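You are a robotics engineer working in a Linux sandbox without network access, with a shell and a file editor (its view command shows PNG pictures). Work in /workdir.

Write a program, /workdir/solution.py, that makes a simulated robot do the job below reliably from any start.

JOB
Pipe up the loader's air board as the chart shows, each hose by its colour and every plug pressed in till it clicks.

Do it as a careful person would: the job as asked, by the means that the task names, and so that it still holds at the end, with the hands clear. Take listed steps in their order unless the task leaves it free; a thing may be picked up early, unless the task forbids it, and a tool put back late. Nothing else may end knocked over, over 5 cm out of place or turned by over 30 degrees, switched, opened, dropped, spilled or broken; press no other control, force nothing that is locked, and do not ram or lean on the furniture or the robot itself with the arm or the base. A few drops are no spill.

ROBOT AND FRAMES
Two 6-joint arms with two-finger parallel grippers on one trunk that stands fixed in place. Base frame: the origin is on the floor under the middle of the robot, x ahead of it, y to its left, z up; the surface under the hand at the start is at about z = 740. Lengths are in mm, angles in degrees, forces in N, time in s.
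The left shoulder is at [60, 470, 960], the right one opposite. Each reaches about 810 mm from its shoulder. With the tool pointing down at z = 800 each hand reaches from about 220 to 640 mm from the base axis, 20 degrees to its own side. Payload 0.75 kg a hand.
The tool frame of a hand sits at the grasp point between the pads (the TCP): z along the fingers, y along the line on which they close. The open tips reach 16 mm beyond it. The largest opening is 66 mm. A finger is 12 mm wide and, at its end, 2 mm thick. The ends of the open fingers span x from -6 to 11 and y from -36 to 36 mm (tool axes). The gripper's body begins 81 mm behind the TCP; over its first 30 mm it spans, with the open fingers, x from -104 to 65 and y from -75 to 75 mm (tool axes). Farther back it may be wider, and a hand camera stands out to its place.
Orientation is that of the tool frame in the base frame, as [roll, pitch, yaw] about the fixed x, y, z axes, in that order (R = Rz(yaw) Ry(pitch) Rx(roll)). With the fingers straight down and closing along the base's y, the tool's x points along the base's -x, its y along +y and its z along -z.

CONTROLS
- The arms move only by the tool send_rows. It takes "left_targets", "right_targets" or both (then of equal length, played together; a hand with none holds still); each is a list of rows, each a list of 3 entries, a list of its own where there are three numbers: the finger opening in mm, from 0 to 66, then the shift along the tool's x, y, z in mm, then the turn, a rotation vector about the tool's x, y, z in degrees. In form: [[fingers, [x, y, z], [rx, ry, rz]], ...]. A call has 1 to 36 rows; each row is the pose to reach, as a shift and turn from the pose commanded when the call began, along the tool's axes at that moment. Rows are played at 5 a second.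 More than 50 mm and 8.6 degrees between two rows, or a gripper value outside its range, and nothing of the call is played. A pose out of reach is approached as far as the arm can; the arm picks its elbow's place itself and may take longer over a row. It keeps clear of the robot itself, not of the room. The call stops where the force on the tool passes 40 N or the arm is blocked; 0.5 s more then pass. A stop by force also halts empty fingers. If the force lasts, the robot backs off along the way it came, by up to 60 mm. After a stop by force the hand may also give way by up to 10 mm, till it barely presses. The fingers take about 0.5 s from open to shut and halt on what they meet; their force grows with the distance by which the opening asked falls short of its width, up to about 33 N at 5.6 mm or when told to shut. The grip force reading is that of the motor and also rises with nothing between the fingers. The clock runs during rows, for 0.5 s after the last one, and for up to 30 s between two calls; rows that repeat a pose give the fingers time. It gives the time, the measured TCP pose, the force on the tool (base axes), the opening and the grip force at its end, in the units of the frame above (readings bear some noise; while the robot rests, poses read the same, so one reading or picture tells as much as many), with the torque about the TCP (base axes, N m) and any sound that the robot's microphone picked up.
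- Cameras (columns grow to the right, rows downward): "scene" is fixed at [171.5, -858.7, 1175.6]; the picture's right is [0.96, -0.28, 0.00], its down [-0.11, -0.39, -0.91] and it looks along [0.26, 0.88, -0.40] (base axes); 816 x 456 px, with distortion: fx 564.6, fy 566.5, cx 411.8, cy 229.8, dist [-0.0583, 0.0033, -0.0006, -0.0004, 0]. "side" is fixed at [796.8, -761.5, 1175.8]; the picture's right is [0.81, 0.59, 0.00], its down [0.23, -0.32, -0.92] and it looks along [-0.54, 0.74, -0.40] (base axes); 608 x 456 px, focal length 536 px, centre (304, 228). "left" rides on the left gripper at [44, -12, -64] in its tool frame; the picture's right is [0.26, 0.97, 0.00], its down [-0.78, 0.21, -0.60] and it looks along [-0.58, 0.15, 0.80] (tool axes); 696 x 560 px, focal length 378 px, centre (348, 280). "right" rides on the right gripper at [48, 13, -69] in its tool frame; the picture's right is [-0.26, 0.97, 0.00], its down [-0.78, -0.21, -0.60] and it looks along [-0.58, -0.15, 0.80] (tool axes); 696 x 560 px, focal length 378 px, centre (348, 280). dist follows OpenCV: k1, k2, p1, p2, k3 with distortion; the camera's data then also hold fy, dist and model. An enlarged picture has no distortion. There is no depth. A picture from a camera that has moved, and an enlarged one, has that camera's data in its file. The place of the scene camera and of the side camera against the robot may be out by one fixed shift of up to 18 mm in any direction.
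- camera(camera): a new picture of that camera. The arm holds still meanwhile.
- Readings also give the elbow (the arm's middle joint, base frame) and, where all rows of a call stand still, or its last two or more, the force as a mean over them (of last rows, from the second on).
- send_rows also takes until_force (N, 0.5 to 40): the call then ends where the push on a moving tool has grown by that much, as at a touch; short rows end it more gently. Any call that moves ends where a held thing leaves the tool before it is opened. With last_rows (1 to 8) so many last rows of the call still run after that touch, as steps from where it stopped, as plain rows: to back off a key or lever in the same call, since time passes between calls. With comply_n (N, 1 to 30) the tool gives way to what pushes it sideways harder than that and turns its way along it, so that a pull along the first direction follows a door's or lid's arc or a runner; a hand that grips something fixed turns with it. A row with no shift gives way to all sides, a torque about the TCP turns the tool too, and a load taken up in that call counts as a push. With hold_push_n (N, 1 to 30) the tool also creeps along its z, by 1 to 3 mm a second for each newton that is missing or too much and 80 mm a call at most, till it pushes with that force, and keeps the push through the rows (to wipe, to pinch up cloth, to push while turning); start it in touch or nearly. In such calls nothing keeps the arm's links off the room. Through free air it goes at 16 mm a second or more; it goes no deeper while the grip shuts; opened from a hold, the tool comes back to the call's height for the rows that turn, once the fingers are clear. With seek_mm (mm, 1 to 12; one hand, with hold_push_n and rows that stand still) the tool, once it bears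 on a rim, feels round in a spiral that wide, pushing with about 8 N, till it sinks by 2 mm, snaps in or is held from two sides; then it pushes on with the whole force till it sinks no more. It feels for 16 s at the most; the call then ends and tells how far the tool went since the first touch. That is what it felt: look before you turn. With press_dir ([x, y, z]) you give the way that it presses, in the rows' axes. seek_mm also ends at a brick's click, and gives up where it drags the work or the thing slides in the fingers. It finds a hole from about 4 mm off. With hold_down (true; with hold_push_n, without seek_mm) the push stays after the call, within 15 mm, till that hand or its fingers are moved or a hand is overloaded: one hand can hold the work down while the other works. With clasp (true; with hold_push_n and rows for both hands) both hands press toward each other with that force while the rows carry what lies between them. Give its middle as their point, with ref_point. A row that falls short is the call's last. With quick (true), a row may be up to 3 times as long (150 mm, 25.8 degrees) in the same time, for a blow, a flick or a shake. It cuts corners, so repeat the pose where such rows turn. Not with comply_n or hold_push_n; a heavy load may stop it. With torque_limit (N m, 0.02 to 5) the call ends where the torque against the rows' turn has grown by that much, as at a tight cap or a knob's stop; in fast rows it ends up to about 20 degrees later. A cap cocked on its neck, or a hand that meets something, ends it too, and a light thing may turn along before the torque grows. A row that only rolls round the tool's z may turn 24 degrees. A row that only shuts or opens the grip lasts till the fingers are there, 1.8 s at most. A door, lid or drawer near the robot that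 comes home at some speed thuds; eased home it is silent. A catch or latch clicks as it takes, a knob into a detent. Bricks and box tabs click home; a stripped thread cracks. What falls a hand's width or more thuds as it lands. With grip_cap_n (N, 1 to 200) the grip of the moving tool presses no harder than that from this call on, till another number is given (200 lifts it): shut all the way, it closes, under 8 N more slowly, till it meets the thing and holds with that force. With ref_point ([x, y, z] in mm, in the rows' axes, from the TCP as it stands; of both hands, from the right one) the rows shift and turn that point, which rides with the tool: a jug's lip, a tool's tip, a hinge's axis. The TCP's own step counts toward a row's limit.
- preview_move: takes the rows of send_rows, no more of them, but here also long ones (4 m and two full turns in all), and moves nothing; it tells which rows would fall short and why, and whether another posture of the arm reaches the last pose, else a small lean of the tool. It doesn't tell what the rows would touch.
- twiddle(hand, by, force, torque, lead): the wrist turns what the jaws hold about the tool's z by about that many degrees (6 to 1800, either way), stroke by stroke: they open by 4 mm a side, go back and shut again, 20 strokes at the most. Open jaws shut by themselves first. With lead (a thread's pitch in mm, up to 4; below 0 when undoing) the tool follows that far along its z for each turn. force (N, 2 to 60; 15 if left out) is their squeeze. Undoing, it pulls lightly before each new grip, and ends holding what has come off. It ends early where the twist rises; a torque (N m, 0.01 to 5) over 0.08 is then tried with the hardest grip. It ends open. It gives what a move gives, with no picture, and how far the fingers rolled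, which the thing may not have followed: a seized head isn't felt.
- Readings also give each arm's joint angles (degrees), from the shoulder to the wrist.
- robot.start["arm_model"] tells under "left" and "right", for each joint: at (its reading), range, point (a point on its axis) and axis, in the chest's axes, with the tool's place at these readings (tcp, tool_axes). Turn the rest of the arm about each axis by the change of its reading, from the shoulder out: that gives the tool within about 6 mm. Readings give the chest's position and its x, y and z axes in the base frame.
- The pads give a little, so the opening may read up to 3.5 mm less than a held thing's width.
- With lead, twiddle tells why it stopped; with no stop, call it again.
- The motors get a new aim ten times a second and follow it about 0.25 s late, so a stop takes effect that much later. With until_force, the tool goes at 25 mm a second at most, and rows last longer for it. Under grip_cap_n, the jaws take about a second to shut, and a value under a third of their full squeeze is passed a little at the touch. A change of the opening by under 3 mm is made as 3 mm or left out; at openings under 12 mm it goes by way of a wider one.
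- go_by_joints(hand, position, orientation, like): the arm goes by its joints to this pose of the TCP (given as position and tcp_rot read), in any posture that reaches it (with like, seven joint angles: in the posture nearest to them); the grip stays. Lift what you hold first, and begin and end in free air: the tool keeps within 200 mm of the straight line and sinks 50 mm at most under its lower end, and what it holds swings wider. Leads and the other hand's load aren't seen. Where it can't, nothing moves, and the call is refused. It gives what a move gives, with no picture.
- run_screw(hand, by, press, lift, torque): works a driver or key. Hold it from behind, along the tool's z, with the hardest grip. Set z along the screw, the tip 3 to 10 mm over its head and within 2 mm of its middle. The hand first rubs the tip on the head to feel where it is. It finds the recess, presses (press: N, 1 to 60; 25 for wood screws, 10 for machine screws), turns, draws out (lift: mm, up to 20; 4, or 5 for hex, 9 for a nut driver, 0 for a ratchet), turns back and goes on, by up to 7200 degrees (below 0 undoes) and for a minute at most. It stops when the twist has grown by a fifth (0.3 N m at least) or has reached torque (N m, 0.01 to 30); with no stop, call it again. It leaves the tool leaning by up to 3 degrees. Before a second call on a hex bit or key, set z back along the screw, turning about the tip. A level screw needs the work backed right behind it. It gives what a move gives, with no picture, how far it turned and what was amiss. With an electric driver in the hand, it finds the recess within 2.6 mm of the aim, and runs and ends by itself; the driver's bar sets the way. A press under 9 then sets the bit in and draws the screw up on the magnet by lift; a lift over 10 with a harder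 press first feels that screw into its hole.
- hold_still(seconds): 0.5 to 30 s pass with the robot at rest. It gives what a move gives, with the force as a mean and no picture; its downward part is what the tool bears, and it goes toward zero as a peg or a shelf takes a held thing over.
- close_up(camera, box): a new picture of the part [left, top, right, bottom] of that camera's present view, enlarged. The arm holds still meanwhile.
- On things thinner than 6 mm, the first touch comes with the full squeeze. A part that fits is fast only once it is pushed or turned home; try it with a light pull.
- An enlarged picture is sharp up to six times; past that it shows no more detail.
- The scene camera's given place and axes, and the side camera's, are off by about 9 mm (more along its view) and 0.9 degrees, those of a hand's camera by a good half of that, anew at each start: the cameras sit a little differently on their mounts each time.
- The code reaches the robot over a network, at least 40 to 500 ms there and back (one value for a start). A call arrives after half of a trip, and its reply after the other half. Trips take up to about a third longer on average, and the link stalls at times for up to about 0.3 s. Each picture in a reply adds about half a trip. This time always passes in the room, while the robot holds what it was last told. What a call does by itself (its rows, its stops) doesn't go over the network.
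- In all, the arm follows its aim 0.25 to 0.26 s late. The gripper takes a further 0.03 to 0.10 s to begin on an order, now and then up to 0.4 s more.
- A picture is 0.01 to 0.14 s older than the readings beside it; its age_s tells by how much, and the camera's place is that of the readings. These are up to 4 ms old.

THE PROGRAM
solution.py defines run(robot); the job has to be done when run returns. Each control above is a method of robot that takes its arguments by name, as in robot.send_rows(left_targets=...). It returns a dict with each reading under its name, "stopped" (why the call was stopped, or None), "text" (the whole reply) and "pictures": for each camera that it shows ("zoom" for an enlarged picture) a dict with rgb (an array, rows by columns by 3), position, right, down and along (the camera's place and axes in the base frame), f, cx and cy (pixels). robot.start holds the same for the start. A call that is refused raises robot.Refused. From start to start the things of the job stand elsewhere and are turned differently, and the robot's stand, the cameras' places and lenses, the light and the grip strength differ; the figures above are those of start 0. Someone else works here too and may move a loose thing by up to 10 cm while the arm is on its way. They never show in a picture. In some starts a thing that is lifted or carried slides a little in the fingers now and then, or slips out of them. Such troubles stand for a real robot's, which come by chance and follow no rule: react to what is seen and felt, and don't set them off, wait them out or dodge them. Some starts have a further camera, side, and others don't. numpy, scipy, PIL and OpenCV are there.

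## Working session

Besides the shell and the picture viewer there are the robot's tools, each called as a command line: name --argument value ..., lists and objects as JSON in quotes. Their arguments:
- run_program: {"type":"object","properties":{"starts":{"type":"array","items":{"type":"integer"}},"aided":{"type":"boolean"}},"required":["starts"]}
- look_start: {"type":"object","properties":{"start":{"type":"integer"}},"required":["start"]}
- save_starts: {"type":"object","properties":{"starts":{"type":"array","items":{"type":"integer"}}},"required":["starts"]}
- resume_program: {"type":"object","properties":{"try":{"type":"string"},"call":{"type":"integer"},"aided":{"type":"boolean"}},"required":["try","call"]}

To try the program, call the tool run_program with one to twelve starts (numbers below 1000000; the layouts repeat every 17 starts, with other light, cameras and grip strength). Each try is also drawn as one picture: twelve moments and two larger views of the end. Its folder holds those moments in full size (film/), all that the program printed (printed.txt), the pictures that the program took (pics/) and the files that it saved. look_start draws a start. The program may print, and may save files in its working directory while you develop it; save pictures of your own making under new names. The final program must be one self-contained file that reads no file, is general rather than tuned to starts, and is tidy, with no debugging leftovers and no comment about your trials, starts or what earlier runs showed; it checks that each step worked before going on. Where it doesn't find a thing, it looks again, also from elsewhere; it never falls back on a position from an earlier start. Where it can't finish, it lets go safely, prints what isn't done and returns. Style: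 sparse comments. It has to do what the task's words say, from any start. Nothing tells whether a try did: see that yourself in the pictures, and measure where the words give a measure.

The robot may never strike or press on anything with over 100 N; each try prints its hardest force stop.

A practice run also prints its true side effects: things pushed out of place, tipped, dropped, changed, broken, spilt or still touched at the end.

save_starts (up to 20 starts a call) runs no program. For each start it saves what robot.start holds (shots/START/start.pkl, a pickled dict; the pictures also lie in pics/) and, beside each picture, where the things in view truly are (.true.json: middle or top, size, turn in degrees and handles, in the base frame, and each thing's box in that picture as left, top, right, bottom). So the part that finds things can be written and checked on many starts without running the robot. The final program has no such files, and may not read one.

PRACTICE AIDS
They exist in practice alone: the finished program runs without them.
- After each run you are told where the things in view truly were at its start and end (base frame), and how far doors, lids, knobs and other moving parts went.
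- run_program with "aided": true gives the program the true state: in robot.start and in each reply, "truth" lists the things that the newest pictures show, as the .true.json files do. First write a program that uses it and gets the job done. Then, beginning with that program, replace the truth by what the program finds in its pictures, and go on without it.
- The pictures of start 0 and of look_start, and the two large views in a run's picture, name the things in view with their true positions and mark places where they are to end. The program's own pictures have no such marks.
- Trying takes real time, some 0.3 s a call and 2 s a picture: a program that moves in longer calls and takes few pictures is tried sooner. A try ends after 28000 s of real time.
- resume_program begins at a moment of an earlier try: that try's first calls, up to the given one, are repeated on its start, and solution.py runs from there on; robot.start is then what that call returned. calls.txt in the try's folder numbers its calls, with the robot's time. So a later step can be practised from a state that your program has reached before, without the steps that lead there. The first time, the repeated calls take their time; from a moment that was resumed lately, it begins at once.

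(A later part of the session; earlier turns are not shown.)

```bash
cd /workdir && sed -n 1,520p solution.py
```

```text
"""Pipe up the loader's air board: five coloured hoses, ten push-in plugs.

The board serves as a target from which each hand camera finds its true pose.
A plug is gripped at a slant, stood upright by a roll of the wrist, brought over
its port by sight and pressed in till it clicks.  Units: mm, degrees, N.
"""
from collections import namedtuple
from contextlib import suppress
from functools import lru_cache

import cv2
import numpy as np
from scipy.optimize import least_squares
from scipy.spatial.transform import Rotation

inv = np.linalg.inv
norm = np.linalg.norm
EX, EY, EZ = np.eye(3)


def rot(vector):
    return cv2.Rodrigues(np.radians(np.asarray(vector, float)))[0]


def rotvec(R):
    return Rotation.from_matrix(R).as_rotvec(degrees=True)


def pose(R, p):
    T = np.eye(4)
    T[:3, :3], T[:3, 3] = R, p
    return T


def nudge(x):
    """The pose of a shift x[:3] and a turn x[3:]."""
    return pose(rot(x[3:6]), x[:3])


def gap(A, B):
    """Shift and turn from pose A to pose B, in A's axes."""
    D = inv(A) @ B
    return np.r_[D[:3, 3], rotvec(D[:3, :3])]


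def shifted(T, by):
    return pose(T[:3, :3], T[:3, 3] + by)


def carry(T, points):
    return np.asarray(points, float) @ T[:3, :3].T + T[:3, 3]


def unit(v):
    return v / (norm(v, axis=-1, keepdims=True) + 1e-12)


def angle(a, b):
    return np.degrees(np.arccos(np.clip(unit(a) @ unit(b), -1, 1)))


def turn_onto(a, b):
    """The least turn that takes direction a to direction b."""
    return rot(unit(np.cross(a, b)) * angle(a, b))


def across(axis):
    u = unit(np.cross(axis, EZ if abs(axis[2]) < 0.8 else EX))
    return u, np.cross(axis, u)


class View:
    """A picture and the pose of its camera."""

    def __init__(self, picture, T, gain=1.0):
        self.rgb = cv2.GaussianBlur((picture["rgb"] * gain).astype(np.float32), (0, 0), 0.8)
        self.f = picture["f"]
        self.centre = np.array([picture["cx"], picture["cy"]]) - 0.5
        self.T = T
        self.free = np.ones(self.rgb.shape[:2], np.uint8)

    @property
    def eye(self):
        return self.T[:3, 3]

    def project(self, points, T=None):
        T = self.T if T is None else T
        local = (points - T[:3, 3]) @ T[:3, :3]
        return self.centre + self.f * local[..., :2] / np.maximum(local[..., 2:], 1.0)

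    def rays(self, pixels):
        xy = (np.asarray(pixels, float) - self.centre) / self.f
        return xy @ self.T[:3, :2].T + self.T[:3, 2]

    def on_level(self, pixels, z):
        rays = self.rays(pixels)
        return self.eye + rays * (z - self.eye[2]) / np.minimum(rays[..., 2:], -1e-3)

    def depth(self, points):
        return (points - self.eye) @ self.T[:3, 2]

    def sees(self, pixels):
        return sample(self.free, pixels, cv2.INTER_NEAREST) > 0

    def fill(self, mask, corners, value):
        """Paint the outline of a convex solid."""
        corners = corners[self.depth(corners) > 2]
        if len(corners) > 2:
            hull = cv2.convexHull(np.clip(self.project(corners), -3e4, 3e4).round().astype(np.int32))
            cv2.fillConvexPoly(mask, hull, value)


def sample(image, pixels, how=cv2.INTER_LINEAR):
    grid = pixels.reshape(len(pixels), -1, 2).astype(np.float32)
    return cv2.remap(image, grid, None, how).reshape(pixels.shape[:-1] + image.shape[2:])


def edge_peaks(view, pixels, normals, tints, reach):
    """Offsets and strengths of the steps along each normal at which its tint falls."""
    steps = np.arange(-reach - 2, reach + 3)
    lines = pixels[:, None] + normals[:, None] * steps[:, None]
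    colours = sample(view.rgb, lines)
    signal = np.einsum("nkc,nc->nk", colours, tints)
    light = colours.mean(2)
    fall = signal[:, :-2] - signal[:, 2:]
    a, b, c = fall[:, :-2], fall[:, 1:-1], fall[:, 2:]
    free = view.sees(lines)
    contrast = b / (light[:, 2:-2] + 25)
    peak = (b > a) & (b >= c) & (contrast > 0.03) & free[:, :-4] & free[:, 4:]
    offsets = steps[2:-2] + np.clip(0.5 * (c - a) / np.maximum(2 * b - a - c, 1e-6), -0.5, 0.5)
    return offsets, peak * contrast ** 2 / (contrast ** 2 + 0.1 ** 2)


def fit_outline(view, outline, x, spread, reaches, x_prior=None):
    """Move the parameters x till a model's outline lies on the picture's edges.

    outline(x) gives (draw, normals, tints); draw(x) gives the outline's pixels.
    Returns x, its information matrix and, for each outline point, how well it
    met an edge (nan where it is hidden).
    """
    x = np.array(x, float)
    x_prior = x.copy() if x_prior is None else x_prior
    prior = np.diag(1 / np.square(spread, dtype=float))
    for reach in reaches:
        draw, normals, tints = outline(x)
        if len(normals) < 8:
            return x, 0 * prior, np.zeros(1)
        pixels = draw(x)
        J = np.stack([((draw(x + d) - pixels) * normals).sum(1) for d in np.eye(len(x)) * 1e-3], 1) * 1e3
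        offsets, strength = edge_peaks(view, pixels, normals, tints, reach)
        rows, dx = np.arange(len(pixels)), np.zeros(len(x))
        for width in np.maximum(reach * np.array([0.7, 0.5, 0.35, 0.25, 0.2]), 0.7):
            merit = strength / (1 + ((offsets - (J @ dx)[:, None]) / width) ** 2 / 2) ** 2
            best = merit.argmax(1)
            weight = merit[rows, best] / max(1.0, width) ** 2
            info = J.T @ (J * weight[:, None])
            dx = np.linalg.solve(info + prior, J.T @ (weight * offsets[rows, best]) + prior @ (x_prior - x))
        x += dx
    return x, info, np.where(view.sees(pixels), merit[rows, best], np.nan)


# All work is done in the board's frame: origin on top of valve port 2,
# x away from the robot, y to the left along the row of ports, z up.
PORTS = {"OUT": 270, "DOOR": 175, "P": 90, "1": 45, "2": 0, "3": -45, "4": -90,
         "OPEN": -160, "SHUT": -205, "BLAST": -280}
CHART = {"blue": ("OUT", "P"), "black": ("DOOR", "1"), "red": ("SHUT", "2"),
         "green": ("OPEN", "3"), "yellow": ("BLAST", "4")}
PORT_Y = np.array(list(PORTS.values()), float)
TABLE = -51.7
BLOCKS = [(270, 30, 27), (175, 30, 27), (0, 115, 40), (-182.5, 45, 40), (-280, 27.5, 24.5)]  # y, half width, half sign
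SOLIDS = np.array([[(-40, y - w, -60), (15, y + w, -6)] for y, w, _ in BLOCKS]
                  + [[(15, y0, -60), (x1, y1, z1)] for y0, y1, x1, z1 in
                     [(248, 292, 66, -9), (160, 190, 78, -12), (-105, 60, 64, -10),
                      (-213, -152, 66, -15), (-290, -270, 70, -15)]]
                  + [[(-55, -330, -60), (75, 330, -44)]], float)
LIGHT = np.ones(3) / 3
WARM = np.array([0.6, 0.2, -0.8])


def port_top(name):
    return EY * PORTS[name]


def board_edges():
    """Samples of the board's edges: point, tangent, outward, seen from, tint inside."""
    edges = []

    def line(middle, half, outward, facing, tint, count):
        for t in np.linspace(-1, 1, count + 2)[1:-1]:
            edges.append([middle + half * t, unit(half), outward, facing, tint])

    def label(middle, along, up, facing):
        for s in (-1, 1):
            line(middle + s * up, along, s * unit(up), facing, LIGHT, 7)
            line(middle + s * along, up, s * unit(along), facing, LIGHT, 4)

    for top in np.outer(PORT_Y, EY):
        for a in range(0, 360, 30):
            out, tangent, _ = rot(EZ * a).T
            line(top + out * 3.7 + EZ * 0.4, tangent, out, EZ, -LIGHT, 1)
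            if a % 60 == 0:
                line(top + out * 9.55, tangent * 5.5, out, -out, WARM, 3)
                line(top + out * 9.55 - EZ * 5.7, tangent * 5.5, out, out, WARM, 3)
        label(top + [-27, 0, -5.7], EY * 20.1, EX * 9.1, EZ)
    for y, _, half in BLOCKS:
        label(np.array([-40.3, y, -25.2]), EY * half, EZ * 6.8, -EX)
    for out, half, count in ((EX * 65, EY * 330, 60), (EY * 330, EX * 65, 12)):
        for s in (-1, 1):
            for z, facing in ((-44.6, -s), (TABLE, s)):
                line(s * out + [10, 0, z], half, s * unit(out), facing * unit(out), -WARM - LIGHT / 2, count)
    return np.array(edges)


EDGES = board_edges()


def behind_board(eye, points, taken=()):
    """Which points are hidden by the blocks, or by plugs in the ports that are taken."""
    plugs = [port_top(port) + [(-7.5, -7.5, -0.5), (7.5, 7.5, 35)] for port in taken]
    boxes = np.array([*SOLIDS[:-1], *plugs])
    way = (eye - points)[:, None] + 1e-9
    a = (boxes[:, 0] + 0.6 - points[:, None]) / way
    b = (boxes[:, 1] - 0.6 - points[:, None]) / way
    return (np.maximum(np.minimum(a, b).max(2), 0) < np.maximum(a, b).min(2)).any(1)


def box_distance(points, boxes):
    """Distance of each point from the nearest box; below zero inside it."""
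    out = np.maximum(boxes[:, 0] - points[:, None], points[:, None] - boxes[:, 1])
    return (norm(np.maximum(out, 0), axis=2) + np.minimum(out.max(2), 0)).min(1)


def image_normals(view, points, tangents, outward, T=None):
    pixels = view.project(points, T)
    normals = unit(view.project(points + tangents * 0.1, T) - pixels)[:, ::-1] * [1, -1]
    return normals * np.sign(((view.project(points + outward * 0.1, T) - pixels) * normals).sum(1))[:, None]


def track_board(view, guess, doubt, taken=()):
    """The camera's pose from the board's edges: pose, information, share of edges met."""
    def outline(x):
        T = guess @ nudge(x)
        sight = T[:3, 3] - EDGES[:, 0]
        edges = EDGES[((sight * EDGES[:, 3]).sum(1) > 0) & (sight @ T[:3, 2] < -20)
                      & view.sees(view.project(EDGES[:, 0], T))]
        far = norm(T[:3, 3] - edges[:, 0], axis=1)
        edges = edges[~behind_board(T[:3, 3], edges[:, 0], taken) & (far < 3 * far.min(initial=1000))]
        points, tangents, outward, _, tints = edges.transpose(1, 0, 2)
        return (lambda y: view.project(points, guess @ nudge(y)),
                image_normals(view, points, tangents, outward, T), tints)

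    reaches = (20, 12, 8, 5, 3) if doubt > 2 else (12, 7, 4, 3)
    x, info, met = fit_outline(view, outline, np.zeros(6), np.repeat([doubt, doubt / 3], 3), reaches)
    seen = np.isfinite(met)
    return guess @ nudge(x), info, met[seen].mean() if seen.sum() >= 25 else 0.0


def port_spots(view):
    """Pixels of the bores: holes in brass-coloured patches."""
    r, g, b = cv2.split(view.rgb / (view.rgb.sum(2, keepdims=True) + 30))
    brass = ((r - b > 0.2) & (g - b > 0.12)).astype(np.uint8)
    contours, tree = cv2.findContours(brass, cv2.RETR_CCOMP, cv2.CHAIN_APPROX_NONE)
    areas = [cv2.contourArea(c) for c in contours]
    return np.array([c[:, 0].mean(0) for i, c in enumerate(contours) if tree[0, i, 3] >= 0
                     and areas[i] > 15 and 0.08 < areas[i] / areas[tree[0, i, 3]] < 0.55]).reshape(-1, 2)


def board_guesses(view, least, off_by):
    """Camera poses under which the bores in view match the pattern of ports."""
    pixels = port_spots(view)
    spots = view.on_level(pixels, 0)[:, :2]
    matches = {}
    for a, b in np.argwhere(spots[:, None, 1] - spots[:, 1] > np.abs(spots[:, None, 0] - spots[:, 0])):
        span = PORT_Y[:, None] - PORT_Y
        for i, j in np.argwhere(np.abs(span / norm(spots[a] - spots[b]) - 1) < 0.18):
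            if norm(spots[a] - [0, PORT_Y[i]]) < off_by:
                row = spots[a] + np.outer(span[i] / span[i, j], spots[b] - spots[a])
                miss = norm(spots[:, None] - row, axis=2)
                pairs = tuple(map(tuple, np.argwhere(miss < 7)))
                if len(pairs) >= least:
                    matches[pairs] = max(matches.get(pairs, 0), (1 - miss[miss < 7] / 14).sum())
    guesses = []
    for pairs in sorted(matches, key=matches.get, reverse=True)[:3]:
        spot, port = np.array(pairs).T

        def misfit(x):
            drawn = view.project(np.outer(PORT_Y[port], EY), nudge(x) @ view.T)
            return np.r_[(drawn - pixels[spot]).ravel(), x / [off_by, off_by, 15, 3, 3, off_by / 8]]

        guesses.append(nudge(least_squares(misfit, np.zeros(6)).x) @ view.T)
    return guesses


RADIUS, HALF, ROUNDING = 7.5, 14.0, 1.0  # a plug's coloured sleeve
STEM, HOSE = 13.0, 290.0
TINTS = {"red": [1, -0.7, -0.3], "green": [-0.9, 1, -0.1], "blue": [-0.8, -0.2, 1],
         "yellow": [0.2, 0.7, -1], "black": -LIGHT}
HUES = {"red": (2, 16, 0.45), "yellow": (48, 12, 0.55), "green": (132, 35, 0.33), "blue": (219, 20, 0.42)}
DARKNESSES = 0.42, 0.54, 0.68, 0.3, 0.2  # of black against the bench, with its sheen and shadows


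class Plug:
    """The middle of a sleeve and the direction of its stem."""

    def __init__(self, colour, centre, axis, score=0.0):
        self.colour, self.centre, self.axis, self.score = colour, centre, unit(axis), score

    @property
    def tip(self):
        return self.centre + self.axis * (HALF + STEM)

    @property
    def lying(self):
        return abs(self.axis[2]) < 0.35

    def carried(self, T):
        return Plug(self.colour, carry(T, self.centre), T[:3, :3] @ self.axis, self.score)


def colour_mask(view, colour, darkness=0.42):
    hue, saturation, value = cv2.split(cv2.cvtColor(view.rgb, cv2.COLOR_RGB2HSV))
    if colour == "black":
        mask = (value < darkness * np.percentile(value[::4, ::4], 85)) & (saturation * value < 0.25 * value + 6)
    else:
        middle, width, least = HUES[colour]
        mask = (np.abs((hue - middle + 180) % 360 - 180) < width) & (saturation > least) & (saturation * value > 16)
    return cv2.morphologyEx(mask.astype(np.uint8), cv2.MORPH_CLOSE, np.ones((3, 3))) & view.free


def sleeve_outline(plug, eye):
    """Points on a sleeve's silhouette, their tangents, outward normals and part numbers."""
    axis, sight = plug.axis, eye - plug.centre
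    toward = sight - axis * (sight @ axis)
    near, side = unit(toward), unit(np.cross(axis, toward))
    limb = np.arccos(min(RADIUS / norm(toward), 1))
    radius, half = RADIUS - ROUNDING, HALF - ROUNDING
    rows, parts = [], []
    for s in (-1, 1):
        out = near * np.cos(limb) + s * side * np.sin(limb)
        rows += [(plug.centre + axis * t + out * RADIUS, axis, out) for t in np.linspace(-half, half, 24)]
        parts += [s] * 24
        face_seen = s * (sight @ axis) > half
        for a in np.linspace(-1.25, 1.25, 21):
            if face_seen and abs(radius * np.sin(a)) < (3.8 if s > 0 else 5.3):
                continue
            spoke = near * np.cos(a) * (-1 if face_seen else 1) + side * np.sin(a)
            point, tangent = plug.centre + s * half * axis + radius * spoke, np.cross(axis, spoke)
            out = unit(np.cross(tangent, eye - point))
            out *= np.sign(out @ (point - plug.centre))
            rows.append((point + out * ROUNDING, tangent, out))
            parts.append(2 * s)
    return *np.array(rows).transpose(1, 0, 2), np.array(parts)


def fit_plug(view, guess, shift, turn, reach):
    """Fit a sleeve to its outline; shift, turn and reach say how far off the guess may be."""
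    swings = np.array(across(guess.axis))
    parts = []

    def move(x):
        R = rot(x[3:] @ swings)
        return pose(R, guess.centre + x[:3] - R @ guess.centre)

    def outline(x):
        points, tangents, outward, part = sleeve_outline(guess.carried(move(x)), view.eye)
        shown = ~behind_board(view.eye, points + unit(view.eye - points) * 6)
        points, parts[:] = points[shown], part[shown]
        if not shown.any():
            return None, [], None
        own = carry(inv(move(x)), points)
        normals = image_normals(view, points, tangents[shown], outward[shown])
        shading = 0.45 * normals * (np.abs(part[shown]) == 1)[:, None]  # dim flanks look a little narrower
        light = sample(view.rgb, view.project(points - 2.5 * outward[shown])) @ LIGHT
        shade = np.clip((75 - light) / 60, 0, 0.7) * (guess.colour != "black")  # in shadow darkness outdoes colour
        return (lambda y: view.project(carry(move(y), own)) - shading, normals,
                TINTS[guess.colour] - np.outer(shade, LIGHT))

    first = np.clip(reach * view.f / max(view.depth(guess.centre), 30), 4, 60)
    reaches = np.geomspace(first, 3, 5).round().astype(int)
    x, _, met = fit_outline(view, outline, np.zeros(5), np.r_[shift * np.ones(3), turn * np.ones(2)], reaches)
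    plug = guess.carried(move(x))
    plug.score = 0.0
    if np.isfinite(met).sum() > 25:
        seen = {k: met[np.isfinite(met) & np.equal(parts, k)] for k in (-2, -1, 1, 2)}
        marks = {k: part.mean() for k, part in seen.items() if len(part) > 3}
        plug.score = min(np.mean(list(marks.values())), 0.25 + max(marks.get(-2, 0), marks.get(2, 0)))
    return plug


def refit_plug(view, guess, shift, turn, reach):
    """As fit_plug; a poor fit may lie on a shadow, so it is begun again from either side."""
    plug = fit_plug(view, guess, shift, turn, reach)
    if not 0.2 < plug.score < 0.7:
        return plug
    side = unit(np.cross(guess.axis, EZ if guess.lying else view.eye - guess.centre))
    others = [fit_plug(view, Plug(guess.colour, guess.centre + side * s, guess.axis), shift, turn, 3) for s in (-4, 4)]
    return max([plug] + others, key=lambda p: p.score + 0.05 * (p is plug))


def share(view, mask, plug, stations, sideways=(0,)):
    """The part of these places on a plug's axis that lies in the mask; nan if they are hidden."""
    side = unit(np.cross(plug.axis, view.eye - plug.centre))
    points = np.array([plug.centre + plug.axis * t + side * s for t in stations for s in sideways])
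    pixels = view.project(points)
    seen = view.sees(pixels)
    return sample(mask, pixels, cv2.INTER_NEAREST)[seen].mean() if seen.any() else np.nan


def has_colour(view, plug):
    """Whether the sleeve's place shows its colour, or is too deep in shadow to tell."""
    mask = colour_mask(view, plug.colour, 0.55) | colour_mask(view, "black", 0.25)
    return share(view, mask, plug, (0, 5, 10), (-4, 0, 4)) > 0.5


def crowding(view, plug):
    """How much other hoses take of the room beside a lying plug."""
    others = np.max([colour_mask(view, colour, 0.3) for colour in CHART if colour != plug.colour], 0)
    return np.nan_to_num(share(view, others, plug, range(-20, 7, 3), (-18, -15, -12, -9, 9, 12, 15, 18)))


def thick_patches(mask):
    """Middle, direction and half width of the patches that are thicker than what joins them."""
    depth = cv2.distanceTransform(np.pad(mask, 1), cv2.DIST_L2, 5)[1:-1, 1:-1]
    left = depth * (depth >= cv2.dilate(depth, np.ones((9, 9))))
    for _ in range(25):
        _, half, _, (u, v) = cv2.minMaxLoc(left)
        if half < 5:
            return
        labels = cv2.connectedComponents((depth > 0.68 * half).astype(np.uint8))[1]
        core = labels == labels[v, u]
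        left[core] = 0
        pixels = np.argwhere(core)[:, ::-1]
        spread, axes = np.linalg.eigh(np.cov(pixels.T))
        if depth[core].max() <= half and np.sqrt(12 * spread[1]) < 4.5 * half:
            yield pixels.mean(0), axes[:, 1], half


def sleeve_at(view, colour, pixel, way, half):
    """The sleeve that best explains a patch: one lying on the table, else one in any pose."""
    ray = view.rays(pixel)
    centre = view.eye + ray * RADIUS * view.f / half
    if not TABLE - 0.25 * norm(centre - view.eye) < centre[2] < 130 or centre[0] > 150:
        return None
    fits = []
    flat, ahead = view.on_level([pixel, pixel + way], TABLE + RADIUS)
    if norm(flat - centre) < 0.25 * norm(flat - view.eye):
        fits.append(refit_plug(view, Plug(colour, flat, ahead - flat), np.array([5, 5, 0.7]), np.array([2, 15]), 4))
        if fits[0].score > 0.7:
            return fits[0]
        fits[0].score *= 1.15
    square = unit(unit(view.rays(pixel + way)) - unit(ray))
    for lean in (-0.8, 0, 0.8):
        fits.append(fit_plug(view, Plug(colour, centre, square + lean * unit(ray)), 20, 25, 4))
    fits = [p for p in fits if p.centre[2] > TABLE - 3 and box_distance(p.centre[None], SOLIDS)[0] > -2]
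    best = max(fits, key=lambda p: p.score, default=None)
    far = norm(flat - view.eye)
    if best and abs(best.axis[2]) < far / 700 and norm(best.centre - flat) < 0.05 * far:
        flat, ahead = view.on_level(view.project(np.array([best.centre, best.tip])), TABLE + RADIUS)
        return Plug(colour, flat, ahead - flat, best.score)
    return best


def has_hose(view, mask, plug):
    """How surely a steel ferrule and then a hose follow behind the sleeve."""
    hose = share(view, cv2.dilate(mask, np.ones((3, 3))), plug, np.arange(-25, -34, -2), (-1, 1))
    if angle(plug.axis, view.eye - plug.centre) > 50 and share(view, mask, plug, (-18, -19, -20), (-2, 0, 2)) > 0.7:
        return 0.0
    return 0.45 if np.isnan(hose) else hose


def find_plugs(view, colour):
    """The plugs of one colour in a picture, best first."""
    plugs, lit = [], colour_mask(view, colour, 0.52)
    for darkness in DARKNESSES if colour == "black" else DARKNESSES[:1]:
        mask = colour_mask(view, colour, darkness)
        for patch in thick_patches(mask):
            plug = sleeve_at(view, colour, *patch)
            if (plug is None or plug.score < 0.55
                    or not share(view, mask + lit, plug, (-10, -3, 3, 10), (-5, 0, 5)) > 1.4
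                    or share(view, mask, plug, (-10, -3, 3, 10), (-10, 10)) > 0.6
                    or share(view, mask, plug, (-23, 23), (-6.5, 6.5)) > 0.55):
                continue
            turned = Plug(colour, plug.centre, -plug.axis, plug.score)
            plug = max(plug, turned, key=lambda p: has_hose(view, mask, p) - 0.6 * p.axis[2])
            if has_hose(view, mask, plug) > 0.4:
                plugs.append(plug)
    return distinct(plugs)


def distinct(plugs):
    kept = []
    for plug in sorted(plugs, key=lambda p: -p.score):
        if all(norm(plug.centre - other.centre) > 14 for other in kept):
            kept.append(plug)
    return kept


def standing_black_plugs(views, y):
    """Black plugs that stand before dark parts, found by their bright stem and ferrule in several views."""
    grid = np.mgrid[-91:-48:3, y - 150:y + 150:3, -0.9:0.91:0.1, -0.9:0.91:0.1].reshape(4, -1).T
    axes = unit(np.insert(grid[:, 2:], 2, -1, 1))
    centres = np.insert(grid[:, :2], 2, TABLE + 1, 1) - axes * (HALF + STEM)
    merit = np.zeros(len(grid))
    for view in views:
        grey = np.pad(np.where(view.free, np.log(view.rgb @ LIGHT + 20), np.nan), 1, constant_values=np.nan)
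        light = []
        for station in (-17, -20, 23, -31, -27, -9, -3, 3, 10):
            pixels = view.project(centres + axes * station)[:, ::-1] + 1.5
            light.append(grey[tuple(np.clip(pixels, 0, np.add(view.free.shape, 1)).astype(int).T)])
        merit += np.nan_to_num(np.tanh(np.maximum(np.min(light[:3], 0) - np.max(light[3:], 0), -0.3)))
    merit *= centres[:, 0] - 15 * axes[:, 0] < -43
    plugs = []
    for guess in distinct(Plug("black", centres[i], axes[i], merit[i]) for i in np.argsort(-merit)[:200])[:3]:
        fits = sorted((fit_plug(view, guess, 4, 12, 6) for view in views), key=lambda fit: -fit.score)
        if guess.score > 0.7 and fits[1].score > 0.42 and norm(fits[0].centre - fits[1].centre) < 6:
            plugs.append(fits[0])
    return plugs


UPPER_ARM, FOREARM, HAND = np.array([59.55, 0, 300]), 300.0, 199.8
```

```bash
cd /workdir && sed -n 520,1030p solution.py
```

```text
UPPER_ARM, FOREARM, HAND = np.array([59.55, 0, 300]), 300.0, 199.8
JOINT_STEP = np.array([5, 4, 4, 6, 5, 6])  # in a row
STIFFNESS = np.array([3.0, 4.8, 4.3, 2.5, 2.4, 1.0])  # N m for each degree
# About how far each joint trails its command while its reading falls or rises.
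SLACK = np.array([[-0.2, -1.3, -0.45, -0.3, -0.3, -0.2], [0.2, 0.6, 0.4, 0.3, 0.3, 0.2]])
SLACK_RANGE = np.array([1.2, 2, 1.3, 1.3, 1.3, 1.3])
# Sections of a finger: z, x from, x to, and its inner and outer face from the pad.
FINGER = [[(16, -2.5, 7.5, 0, 2), (-40, -23, 20, 6, 24)],
          [(-40, -23, 20, 6, 24), (-47, -25, 27.5, 7, 24), (-53, -25, 28, 7, 26), (-81, -15, 17, 9, 24)]]
BENCH_COLOUR = np.array([165, 155, 132])
WIDE, OPEN, NARROW = 66, 28, 21
FELL_SHORT = "out of reach"
GRIP_POINT = np.array([2.5, 0, 11.5])  # where a held plug's axis crosses the pads


class Failed(Exception):
    """A step did not work out."""


def finger_solids(opening):
    return [np.array([(x, s * (opening / 2 + y), z) for z, x0, x1, y0, y1 in sections
                      for x in (x0, x1) for y in (y0, y1)]) for s in (-1, 1) for sections in FINGER]


def picture_pose(picture):
    axes = np.array([picture["right"], picture["down"], picture["along"]]).T
    return pose(Rotation.from_matrix(axes).as_matrix(), picture["position"])


def joint_path(a, b):
    """Rows from one posture to another.  The wrist passes its straight position by itself."""
    stops = [a, b]
    if a[4] * b[4] < 0:
        straight = a + (b - a) * a[4] / (a[4] - b[4])
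        stops[1:1] = [straight + np.eye(6)[4] * np.clip(q[4], -7, 7) for q in (a, b)]
    path = []
    for p, q in zip(stops, stops[1:]):
        count = int(np.abs((q - p) / JOINT_STEP).max()) + 2
        path.extend(p + (q - p) * (1 - np.cos(np.linspace(0, np.pi, count + 1)[1:, None])) / 2)
    return path


class Arm:
    """One arm with its camera.  It learns the errors of its readings from views of the board."""

    def __init__(self, robot, side):
        self.robot, self.side = robot, side
        self.sign = 1 if side == "right" else -1
        self.shoulder = np.add(robot.start["arm_model"][side]["point"][1], robot.start["chest position"])
        self.low, self.high = np.delete(robot.start["arm_model"][side]["range"], 2, 0).T
        self.read(robot.start)
        self.command = self.reading
        self.adrift = False  # after a call that ended early, the command is only roughly known
        self.grip = WIDE
        self.slack = SLACK
        self.mount = inv(self.reading) @ picture_pose(robot.start["pictures"][side])
        self.base = pose(np.eye(3), [-540, 0, TABLE - 740])
        self.errors = np.zeros(18)  # of the base, the joints' zeros and the tool
        self.fixes = []
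        self.touch_up, self.fixed_at = np.zeros(6), self.q
        self.gain = 1.0

    def read(self, reply):
        turn = Rotation.from_euler("xyz", reply[self.side + "_tcp_rot"], degrees=True)
        self.reading = pose(turn.as_matrix(), reply[self.side + "_position"])
        self.opening = reply[self.side + "_opening"]
        coarse = np.delete(reply[self.side + "_joint angles"], 2)
        self.q = least_squares(lambda q: np.r_[gap(self.reading, self.forward(q)), (q - coarse) / 4], coarse).x

    def forward(self, q):
        R = rot(EZ * self.sign * q[0]) @ rot(EY * q[1])
        elbow = self.shoulder + R @ UPPER_ARM
        R = R @ rot(EY * (q[2] - 90))
        wrist = elbow + R[:, 0] * FOREARM
        R = R @ rot(EX * self.sign * q[3]) @ rot(EY * q[4]) @ rot(EX * self.sign * q[5]) @ rot(EY * 90)
        return pose(R, wrist + R[:, 2] * HAND)

    def inverse(self, T):
        """Both wrist postures that reach a pose; none if it is too far."""
        wrist = T[:3, 3] - T[:3, 2] * HAND - self.shoulder
        far, upper, crank = norm(wrist), norm(UPPER_ARM), np.arctan2(UPPER_ARM[0], UPPER_ARM[2])
        if not 100 < far < upper + FOREARM - 0.5:
            return []
        yaw, lift, bend = np.degrees([
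            np.arctan2(wrist[1], wrist[0]),
            np.arccos(wrist[2] / far) - np.arccos((upper ** 2 + far ** 2 - FOREARM ** 2) / (2 * upper * far)) - crank,
            np.arccos((far ** 2 - upper ** 2 - FOREARM ** 2) / (2 * upper * FOREARM)) + crank])
        R = (rot(EZ * yaw) @ rot(EY * (lift + bend - 90))).T @ T[:3, :3] @ rot(EY * -90)
        return [np.r_[self.sign * yaw, lift, bend, np.degrees([
            self.sign * np.arctan2(s * R[1, 0], -s * R[2, 0]), s * np.arccos(np.clip(R[0, 0], -1, 1)),
            self.sign * np.arctan2(s * R[0, 1], s * R[0, 2])])] for s in (1, -1)]

    def model(self, q, errors=None):
        """The tool's true pose on the board at joint readings q."""
        e = self.errors if errors is None else errors
        return nudge(e[:6]) @ self.base @ self.forward(q + e[6:12]) @ nudge(e[12:])

    def postures(self, T, margin=2):
        """The joint readings at which the tool truly has the pose T."""
        e = self.errors
        found = [(q - e[6:12] + 180) % 360 - 180
                 for q in self.inverse(inv(nudge(e[:6]) @ self.base) @ T @ inv(nudge(e[12:])))]
        return [q for q in found if (q > self.low + margin).all() and (q < self.high - margin).all()]

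    @property
    def correction(self):
        """What the last view showed beyond the model; it fades as the arm moves on."""
        return nudge(self.touch_up * np.exp(-(norm(self.q - self.fixed_at) / 40) ** 2))

    @property
    def tool(self):
        return self.model(self.q) @ self.correction

    def send(self, poses):
        """Play commanded poses as rows and keep track of the command."""
        commands = []
        for last, T in zip([self.command] + poses, poses):
            step = gap(last, T)
            count = int(max(norm(step[:3]) / 45, norm(step[3:]) / 7.8)) + 1
            commands += [last @ nudge(step * (k + 1) / count) for k in range(count)]
        for first in range(0, len(commands), 36):
            batch = commands[first:first + 36]
            rows = [[float(self.grip), d[:3].tolist(), d[3:].tolist()] for d in (gap(self.command, T) for T in batch)]
            reply = self.robot.send_rows(**{self.side + "_targets": rows})
            self.read(reply)
            self.command = self.reading if reply["stopped"] else batch[-1]
            if FELL_SHORT in reply["text"] and not reply["stopped"]:
                self.command, reply["stopped"] = self.forward(self.q + self.slack.mean(0)), FELL_SHORT
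            if reply["stopped"]:
                self.adrift = True
                break
        return reply

    def follow(self, path, rest=0):
        """Pass through joint readings, leading each joint by as much as it trails."""
        lead = min(self.inverse(self.command) or [self.q], key=lambda q: norm(q - self.q)) - self.q
        if np.abs(lead).max() > 20:
            lead = self.slack.mean(0)
        heading, last, commands = np.zeros(6), self.q, []
        for q in path:
            moves = np.abs(q - last) > 0.03
            heading, last = np.where(moves, np.sign(q - last), heading), np.where(moves, q, last)
            lead = np.where(moves, np.where(heading < 0, *self.slack), lead)
            commands.append(self.forward(q + lead))
        reply = self.send(commands + commands[-1:] * rest)
        if not reply["stopped"]:
            lesson = 0.7 * np.clip(path[-1] - self.q, -0.4, 0.4) * [heading < 0, heading > 0]
            if abs(self.q[4]) < 15:
                lesson[:, [3, 5]] = 0
            self.slack = np.clip(self.slack + lesson, SLACK - SLACK_RANGE, SLACK + SLACK_RANGE)
        return reply

    def solve(self, T, q):
        """The readings near q that give a pose; at a straight wrist the turn gives way to the place."""
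        def misfit(p):
            at = self.model(p)
            return np.r_[carry(at, GRIP_POINT) - carry(T, GRIP_POINT), gap(T, at)[3:], 0.06 * (p - q)]

        low, high = self.low + 2, self.high - 2
        fit = least_squares(misfit, np.clip(q, low + 0.01, high - 0.01), bounds=(low, high), ftol=1e-4)
        if norm(fit.fun[:3]) > 1 or norm(fit.fun[3:6]) > 10:
            raise Failed("a place is out of reach")
        return fit.x

    def reach(self, point, q):
        """The posture with the wrist angles of q that brings the grip nearest to a point."""
        low, high = self.low[:3] + [3, 3, 30], self.high[:3] - 3
        fit = least_squares(lambda p: carry(self.model(np.r_[p, q[3:]]), GRIP_POINT) - point,
                            np.clip(q[:3], low + 0.01, high - 0.01), bounds=(low, high), xtol=1e-3)
        return np.r_[fit.x, q[3:]]

    def line(self, T, step=20, within=5):
        """Go straight to a pose, step mm a row, and correct till the tool is within so many mm."""
        for _ in range(3):
            start, path = self.model(self.q), [self.q]
            way = gap(start, T @ inv(self.correction))
            count = int(max(norm(way[:3]) / step, norm(way[3:]) / min(step / 2, 5))) + 1
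            for k in range(count):
                path.append(self.solve(start @ nudge(way * (k + 1) / count), path[-1]))
            stopped = self.follow(path[1:], 2)["stopped"]
            if stopped not in (None, FELL_SHORT):
                break
            if norm(carry(self.tool, GRIP_POINT) - carry(T, GRIP_POINT)) < within:
                return
        if stopped:
            raise Failed(f"a move ended early ({stopped})")

    def press(self, T, point, forces):
        """Aim at a pose and bend each soft joint so far that a point of the tool bears straight down."""
        q = self.solve(T @ inv(self.correction), self.q)
        heights = [carry(self.model(p), point)[2] / 1000 for p in [q, *(q + 0.1 * np.eye(6))]]
        give = (heights[0] - np.array(heights[1:])) / np.radians(0.1) / STIFFNESS
        lead = self.slack.mean(0) + np.ptp(self.slack, axis=0) / 2 * np.tanh((q - self.q) / 0.15)
        return self.send([self.forward(q + lead + give * force) for force in forces])

    def swing(self, *postures):
        """Go through free air by the joints."""
        for q in postures:
            stopped = self.follow(joint_path(self.q, q), 1)["stopped"]
            if stopped == FELL_SHORT:
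                stopped = self.follow(joint_path(self.q, q), 1)["stopped"]
            if stopped:
                raise Failed(f"a move ended early ({stopped})")
            if self.adrift and self.tool[2, 3] > 60:
                self.renew_command()

    def renew_command(self):
        """Command the present posture outright, so that rows count from a known pose again."""
        q = self.q + self.slack.mean(0)
        T = self.forward(q)
        with suppress(self.robot.Refused):
            reply = self.robot.go_by_joints(
                hand=self.side, position=T[:3, 3].tolist(), like=np.insert(q, 2, 0).tolist(),
                orientation=Rotation.from_matrix(T[:3, :3]).as_euler("xyz", degrees=True).tolist())
            self.read(reply)
            self.adrift = bool(reply["stopped"])
            self.command = self.reading if self.adrift else T

    def fingers(self, opening):
        if opening != self.grip:
            self.grip = opening
            self.send([self.command] * 4)

    def view_of(self, picture):
        view = View(picture, self.tool @ self.mount, self.gain)
        for solid in finger_solids(self.opening):
            view.fill(view.free, carry(self.tool, solid), 0)
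        view.free = cv2.erode(view.free, np.ones((int(view.f / 50),) * 2))
        return view

    def picture(self):
        reply = self.robot.camera(camera=self.side)
        return reply["pictures"][self.side]

    def learn(self, view, T, info):
        """Take the camera pose T, found from the board, into the model of the arm."""
        cover = 2 * inv(info + 1e-4 * np.eye(6))
        play = np.diag(np.repeat([0.5, 0.15], 3) ** 2)
        fix = self.q, T, np.linalg.cholesky(inv(cover + play)).T
        self.fixes = [f for f in self.fixes if norm(f[0] - self.q) > 12] + [fix]
        spread = np.r_[40, 40, 20, 1, 1, 5, [2.5] * 6, 1.2, 1.2, 1.2, 0.7, 0.7, 0.7]

        def misfit(e):
            return np.concatenate([W @ gap(seen, self.model(q, e) @ self.mount) for q, seen, W in self.fixes]
                                  + [e / spread])

        self.errors = least_squares(misfit, self.errors, loss="soft_l1", f_scale=2, x_scale=spread,
                                    max_nfev=12 if len(self.fixes) < 8 else 2).x
        rest = gap(self.model(self.q) @ self.mount, T)
        kept = nudge(play @ np.linalg.solve(play + cover, rest))
        self.touch_up, self.fixed_at = gap(np.eye(4), self.mount @ kept @ inv(self.mount)), self.q
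        view.T = self.tool @ self.mount

    def look(self, taken):
        """A new view; where it shows the board, the arm's model learns from it."""
        view = self.view_of(self.picture())
        T, info, met = track_board(view, view.T, 1.5, taken)
        if met > (0.33 if norm(gap(view.T, T)) < 1.5 else 0.45):
            self.learn(view, T, info)
        return view

    def find_mount(self, pictures):
        """Place the camera by the tips of the open fingers, which are dark in all pictures."""
        greys = [cv2.GaussianBlur(p["rgb"].mean(2), (0, 0), 0.8) for p in pictures]
        dark = np.all([grey < 0.5 * np.percentile(grey, 80) for grey in greys], 0)
        labels = cv2.connectedComponents(dark.astype(np.uint8))[1]
        pixels = np.argwhere(dark & (np.bincount(labels.ravel())[labels] > 5000))[:, ::-1]
        view = View(pictures[0], self.mount)
        planes, sums = np.zeros((3, 3)), np.zeros(3)
        for s in (-1, 1):
            tip = np.array([7.5, s * self.opening / 2, 16])
            near = pixels[norm(pixels - view.project(tip), axis=1) < 90]
            if not len(near):
                raise Failed("the fingertips are not seen")
            outward = unit(view.project(tip + [1, -0.9 * s, 0]) - view.project(tip))
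            ray = unit(view.rays(near[(near @ outward).argmax()] + outward * 1.5))
            plane = np.eye(3) - np.outer(ray, ray)
            planes, sums = planes + plane, sums + plane @ tip
        self.mount = pose(self.mount[:3, :3], np.linalg.solve(planes, sums))


HAND_BOXES = np.array([[(-27, -75, -112), (28, 75, -81)], [(28, -26, -88), (62, 26, -56)],
                       [(-104, -25, -125), (-27, 25, -84)], [(-115, -25, -135), (-27, 25, -110)],
                       [(-42, -42, -240), (42, 42, -112)]], float)
CHART_X = 130
STANDOFF = 50
PARKED = np.array([0, -12, 100, 0, 90, 0.0])
PLATFORM = np.array([[(-500, -900, 0), (185, 900, 838)]], float)  # in the robot's frame


def aim(azimuth, tilt, flipped=False):
    """Tool axes, tilted from straight down toward the azimuth; flipped puts the camera on top."""
    return rot(EZ * azimuth) @ rot(EY * (180 - tilt)) @ rot(EZ * 180 * flipped)


def grasp_pose(plug, slant, back, closing):
    """The tool pose that holds a plug back mm behind its middle, the stem slanting to the camera's side."""
    y = unit(closing - plug.axis * (closing @ plug.axis))
    R = np.array([np.cross(y, plug.axis), y, plug.axis]).T @ rot(EY * -slant)
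    T = pose(R, plug.centre - plug.axis * back - R @ GRIP_POINT)
    lowest = carry(T, [(x, y, 16) for x in (-2.5, 7.5) for y in (-OPEN / 2 - 2, OPEN / 2 + 2)])[:, 2].min()
    return shifted(T, EZ * max(0, TABLE + 0.5 - lowest))


def upright_pose(held, azimuth, tip):
    """The tool pose that stands a held plug on its tip at a point."""
    R = aim(azimuth, 0) @ turn_onto(held.axis, EZ)
    return pose(R, tip - R @ held.tip)


def backed_off(T, by):
    return shifted(T, -T[:3, 2] * by)


def box_corners(boxes):
    return np.array([(x, y, z) for xs, ys, zs in boxes.transpose(0, 2, 1) for x in xs for y in ys for z in zs])


@lru_cache(None)
def hand_shape(opening):
    """The hand as boxes, and its outermost corners."""
    solids = finger_solids(opening)
    parts = solids[1::2]
    for wedge in solids[::2]:
        cuts = np.linspace(wedge[:4], wedge[4:], 15)[[0, 1, 2, 4, 7, 10, 14]]
        parts += [np.r_[a, b] for a, b in zip(cuts, cuts[1:])]
    return (np.r_[HAND_BOXES, [(p.min(0), p.max(0)) for p in parts]],
            np.concatenate(solids + [box_corners(HAND_BOXES)]))


def hand_distance(T, opening, points):
    local = carry(inv(T), np.reshape(points, (-1, 3)))
    local = local[(np.abs(local - [-25, 0, -110]) < [125, 110, 165]).all(1)]
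    return box_distance(local, hand_shape(opening)[0]).min(initial=35)


def board_points():
    """Points on the tops of the board's parts, their front corners and the nuts."""
    points = [EY * y + rot(EZ * a) @ EX * 10 for y in PORT_Y for a in range(0, 360, 60)]
    for (x0, y0, _), (x1, y1, top) in SOLIDS:
        points += [(x, y, top) for x in np.linspace(x0, x1, 4) for y in np.linspace(y0, y1, int(y1 - y0) // 8 + 2)]
        points += [(x0, y, z) for y in (y0, y1) for z in np.arange(-40, top, 6)]
    return np.array(points)


BOARD_POINTS = board_points()


def seated_plug(colour, port):
    return Plug(colour, port_top(port) + EZ * HALF, -EZ)


def stands_in(plug, port):
    return norm((plug.centre - port_top(port) - EZ * 19) / [12, 8, 12]) < 1 and plug.axis[2] < -0.85


def hose_curve(a, b):
    """The rough course of a hose between two plugs."""
    t = np.linspace(0, 1, 30)[:, None]
    ends = [plug.centre - plug.axis * 22 for plug in (a, b)]
    for bow in range(40, 220, 10):
        curve = ((1 - t) ** 2 * ((1 + 2 * t) * ends[0] - 3 * t * bow * a.axis)
                 + t ** 2 * ((3 - 2 * t) * ends[1] - 3 * (1 - t) * bow * b.axis))
        if norm(np.diff(curve, axis=0), axis=1).sum() > HOSE:
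            break
    return curve


def nearest_posture(arm, T, q):
    return min(arm.postures(T, 3), key=lambda p: norm(p - q), default=None)


def joint_samples(a, b):
    return np.linspace(a, b, int(np.abs((b - a) / [2.5, 2.5, 2.5, 8, 5, 10]).max()) + 3)[1:]


class Room:
    """What stands in the hands' way, and moves that keep clear of it."""

    def __init__(self, robot):
        self.arms = [Arm(robot, "left"), Arm(robot, "right")]
        self.working = self.arms[0]  # the other arm stays parked
        self.seated = {}  # port: colour
        self.loose = {}  # colour: where a free end of a hose that has been taken up should be
        self.snags = []  # places where a hand was stopped on its way

    def free_ports(self, colour):
        return [port for port in CHART[colour] if port not in self.seated]

    def open_colours(self):
        return [colour for colour in CHART if self.free_ports(colour)]

    def anchor(self, colour):
        """The end of a hose that is already home, if any."""
        return next((seated_plug(colour, port) for port in CHART[colour] if port in self.seated), None)

    def arches(self):
        """Points on the finished hoses."""
        curves = [hose_curve(*(seated_plug(colour, port) for port in ports))
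                  for colour, ports in CHART.items() if not self.free_ports(colour)]
        return np.reshape(curves, (-1, 3))

    def hoses(self):
        """Points on all hoses that stand up from the board."""
        begun = [np.r_[hose_curve(plug, self.anchor(colour)), [plug.centre, plug.tip]]
                 for colour, plug in self.loose.items() if self.anchor(colour)]
        return np.concatenate([self.arches()] + begun)

    def clearance(self, arm, T, opening):
        """The hand's distance from all that is rigid; the fingertips may come down to the table."""
        own = hand_shape(opening)[1]
        corners = carry(T, own)
        plugs = [port_top(port) + EZ * z for port in self.seated for z in (7, 17, 27, 37)]
        return min(hand_distance(T, opening, BOARD_POINTS), box_distance(corners, SOLIDS).min(),
                   hand_distance(T, opening, plugs) - RADIUS,
                   (corners[:, 2] - TABLE + 8 * (own[:, 2] > 0)).min(), CHART_X - corners[:, 0].max(),
                   box_distance(carry(inv(arm.base), corners), PLATFORM).min())

    def room_to_grip(self, arm, T, opening):
        """The least clearance on the hand's straight way in."""
        return min(self.clearance(arm, backed_off(T, by), opening) for by in (0, 8, 16, 28, STANDOFF))

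    def overhead(self, arm, q):
        """The posture nearest to q with the tool hanging straight down, high in front of the board."""
        T = arm.model(q)
        for y in np.clip(T[1, 3], -400, 400) - arm.sign * np.arange(0, 900, 25):
            for turn in (0, 90):
                for high in arm.postures(pose(aim(turn, 0), [-170, y, 200])):
                    if high[4] > 0 and high[2] > 50:
                        R = arm.model(high)[:3, :3].T @ T[:3, :3]
                        roll = high[5] + arm.sign * rotvec(turn_onto(R[:, 2], EZ) @ R)[2]
                        high[5] = np.clip(q[3] + q[5] + (roll - q[3] - q[5] + 180) % 360 - 180, -168, 168)
                        return high
        raise Failed("there is no room above the table")

    def ways_out(self, arm, q):
        """Postures by which the hand may leave a tight place, ever farther from it."""
        T = arm.model(q)
        poses = backed_off(T, 70), shifted(T, [-70, 0, 40]), shifted(T, EZ * 120)
        found = [nearest_posture(arm, X, q) for X in poses]
        return [p for p in found if p is not None and np.abs(p - q).max() < 90] + [self.overhead(arm, q)]

    def travel(self, arm, goal):
        """Take the empty hand to a posture by a short route that keeps well clear."""
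        if goal is not PARKED:
            self.park(next(other for other in self.arms if other is not arm))
            self.working = arm
        leaning = [(self.arches() - EZ * 35) @ rot(EY * lean) + EZ * 35 for lean in (20, 40)]
        opening, hoses = round(arm.grip), np.vstack([self.hoses(), *leaning, *self.snags])
        least = min(2, self.clearance(arm, arm.model(arm.q), opening) - 2)

        def price(a, b):
            poses = [arm.model(q) for q in joint_samples(a, b)]
            rigid = np.array([self.clearance(arm, T, opening) for T in poses])
            soft = np.array([hand_distance(T, opening, hoses) for T in poses])
            if rigid.min() < least:
                return np.inf
            return 5 + (1 + 0.2 * np.maximum(0, 25 - rigid) ** 2 + 0.1 * np.maximum(0, 30 - soft) ** 2).sum()

        route = [goal]
        if price(arm.q, goal) > 10 + len(joint_samples(arm.q, goal)):
            routes = [(0, [arm.q])]
            for stop in self.ways_out(arm, arm.q) + self.ways_out(arm, goal)[::-1] + [goal]:
                routes.append(min(((cost + price(way[-1], stop), way + [stop]) for cost, way in routes),
                                  key=lambda choice: choice[0]))
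            cost, (_, *route) = routes[-1]
            if cost == np.inf:
                raise Failed("there is no clear way for the hand")
        for q in route:
            came_from = arm.q
            try:
                arm.swing(q)
            except Failed:
                self.snags.append(arm.tool[:3, 3])
                arm.swing(came_from)
                raise

    def park(self, arm):
        if np.abs(arm.q - PARKED).max() > 5:
            self.travel(arm, PARKED)

    def face(self, arm, point, distance, azimuth, tilt, flipped=False):
        """Point the hand's camera at a place, about as asked.  False if it cannot be done."""
        sight = arm.mount[:3, 3] + arm.mount[:3, :3] @ unit(np.array([0, -0.28, 1])) * distance
        choices = []
        for turn in range(-60, 61, 10):
            for lean in (0, -10, 10, 20):
                R = aim(azimuth + turn, tilt + lean, flipped)
                T = pose(R, point - R @ sight)
                choices += [(abs(turn) + 2 * abs(lean) + strain(q) + 0.04 * norm(q - arm.q), q)
                            for q in arm.postures(T, 4)]
        for _, q in sorted(choices, key=lambda choice: choice[0]):
            if self.clearance(arm, arm.model(q), WIDE) > 20 and hand_distance(arm.model(q), WIDE, self.hoses()) > 10:
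                self.travel(arm, q)
                arm.fingers(WIDE)
                return True
        return False


def strain(q):
    """How awkward a posture is: the wrist or the elbow nearly straight, the forearm rolled far."""
    return 0.12 * max(0, 24 - abs(q[4])) ** 2 + 0.06 * max(0, 70 - q[2]) ** 2 + 0.3 * max(0, abs(q[3]) - 100)


TABLE_EDGE = 215  # in the robot's frame


def shows_home(view, home):
    """Whether a plug is where it would be if home, by its outline or by the height of its ferrule."""
    plug = fit_plug(view, home, np.array([0.4, 0.4, 6]), 1, 6)
    front = Plug(home.colour, home.centre + 4 * unit((view.eye - home.centre) * [1, 1, 0]), home.axis)
```

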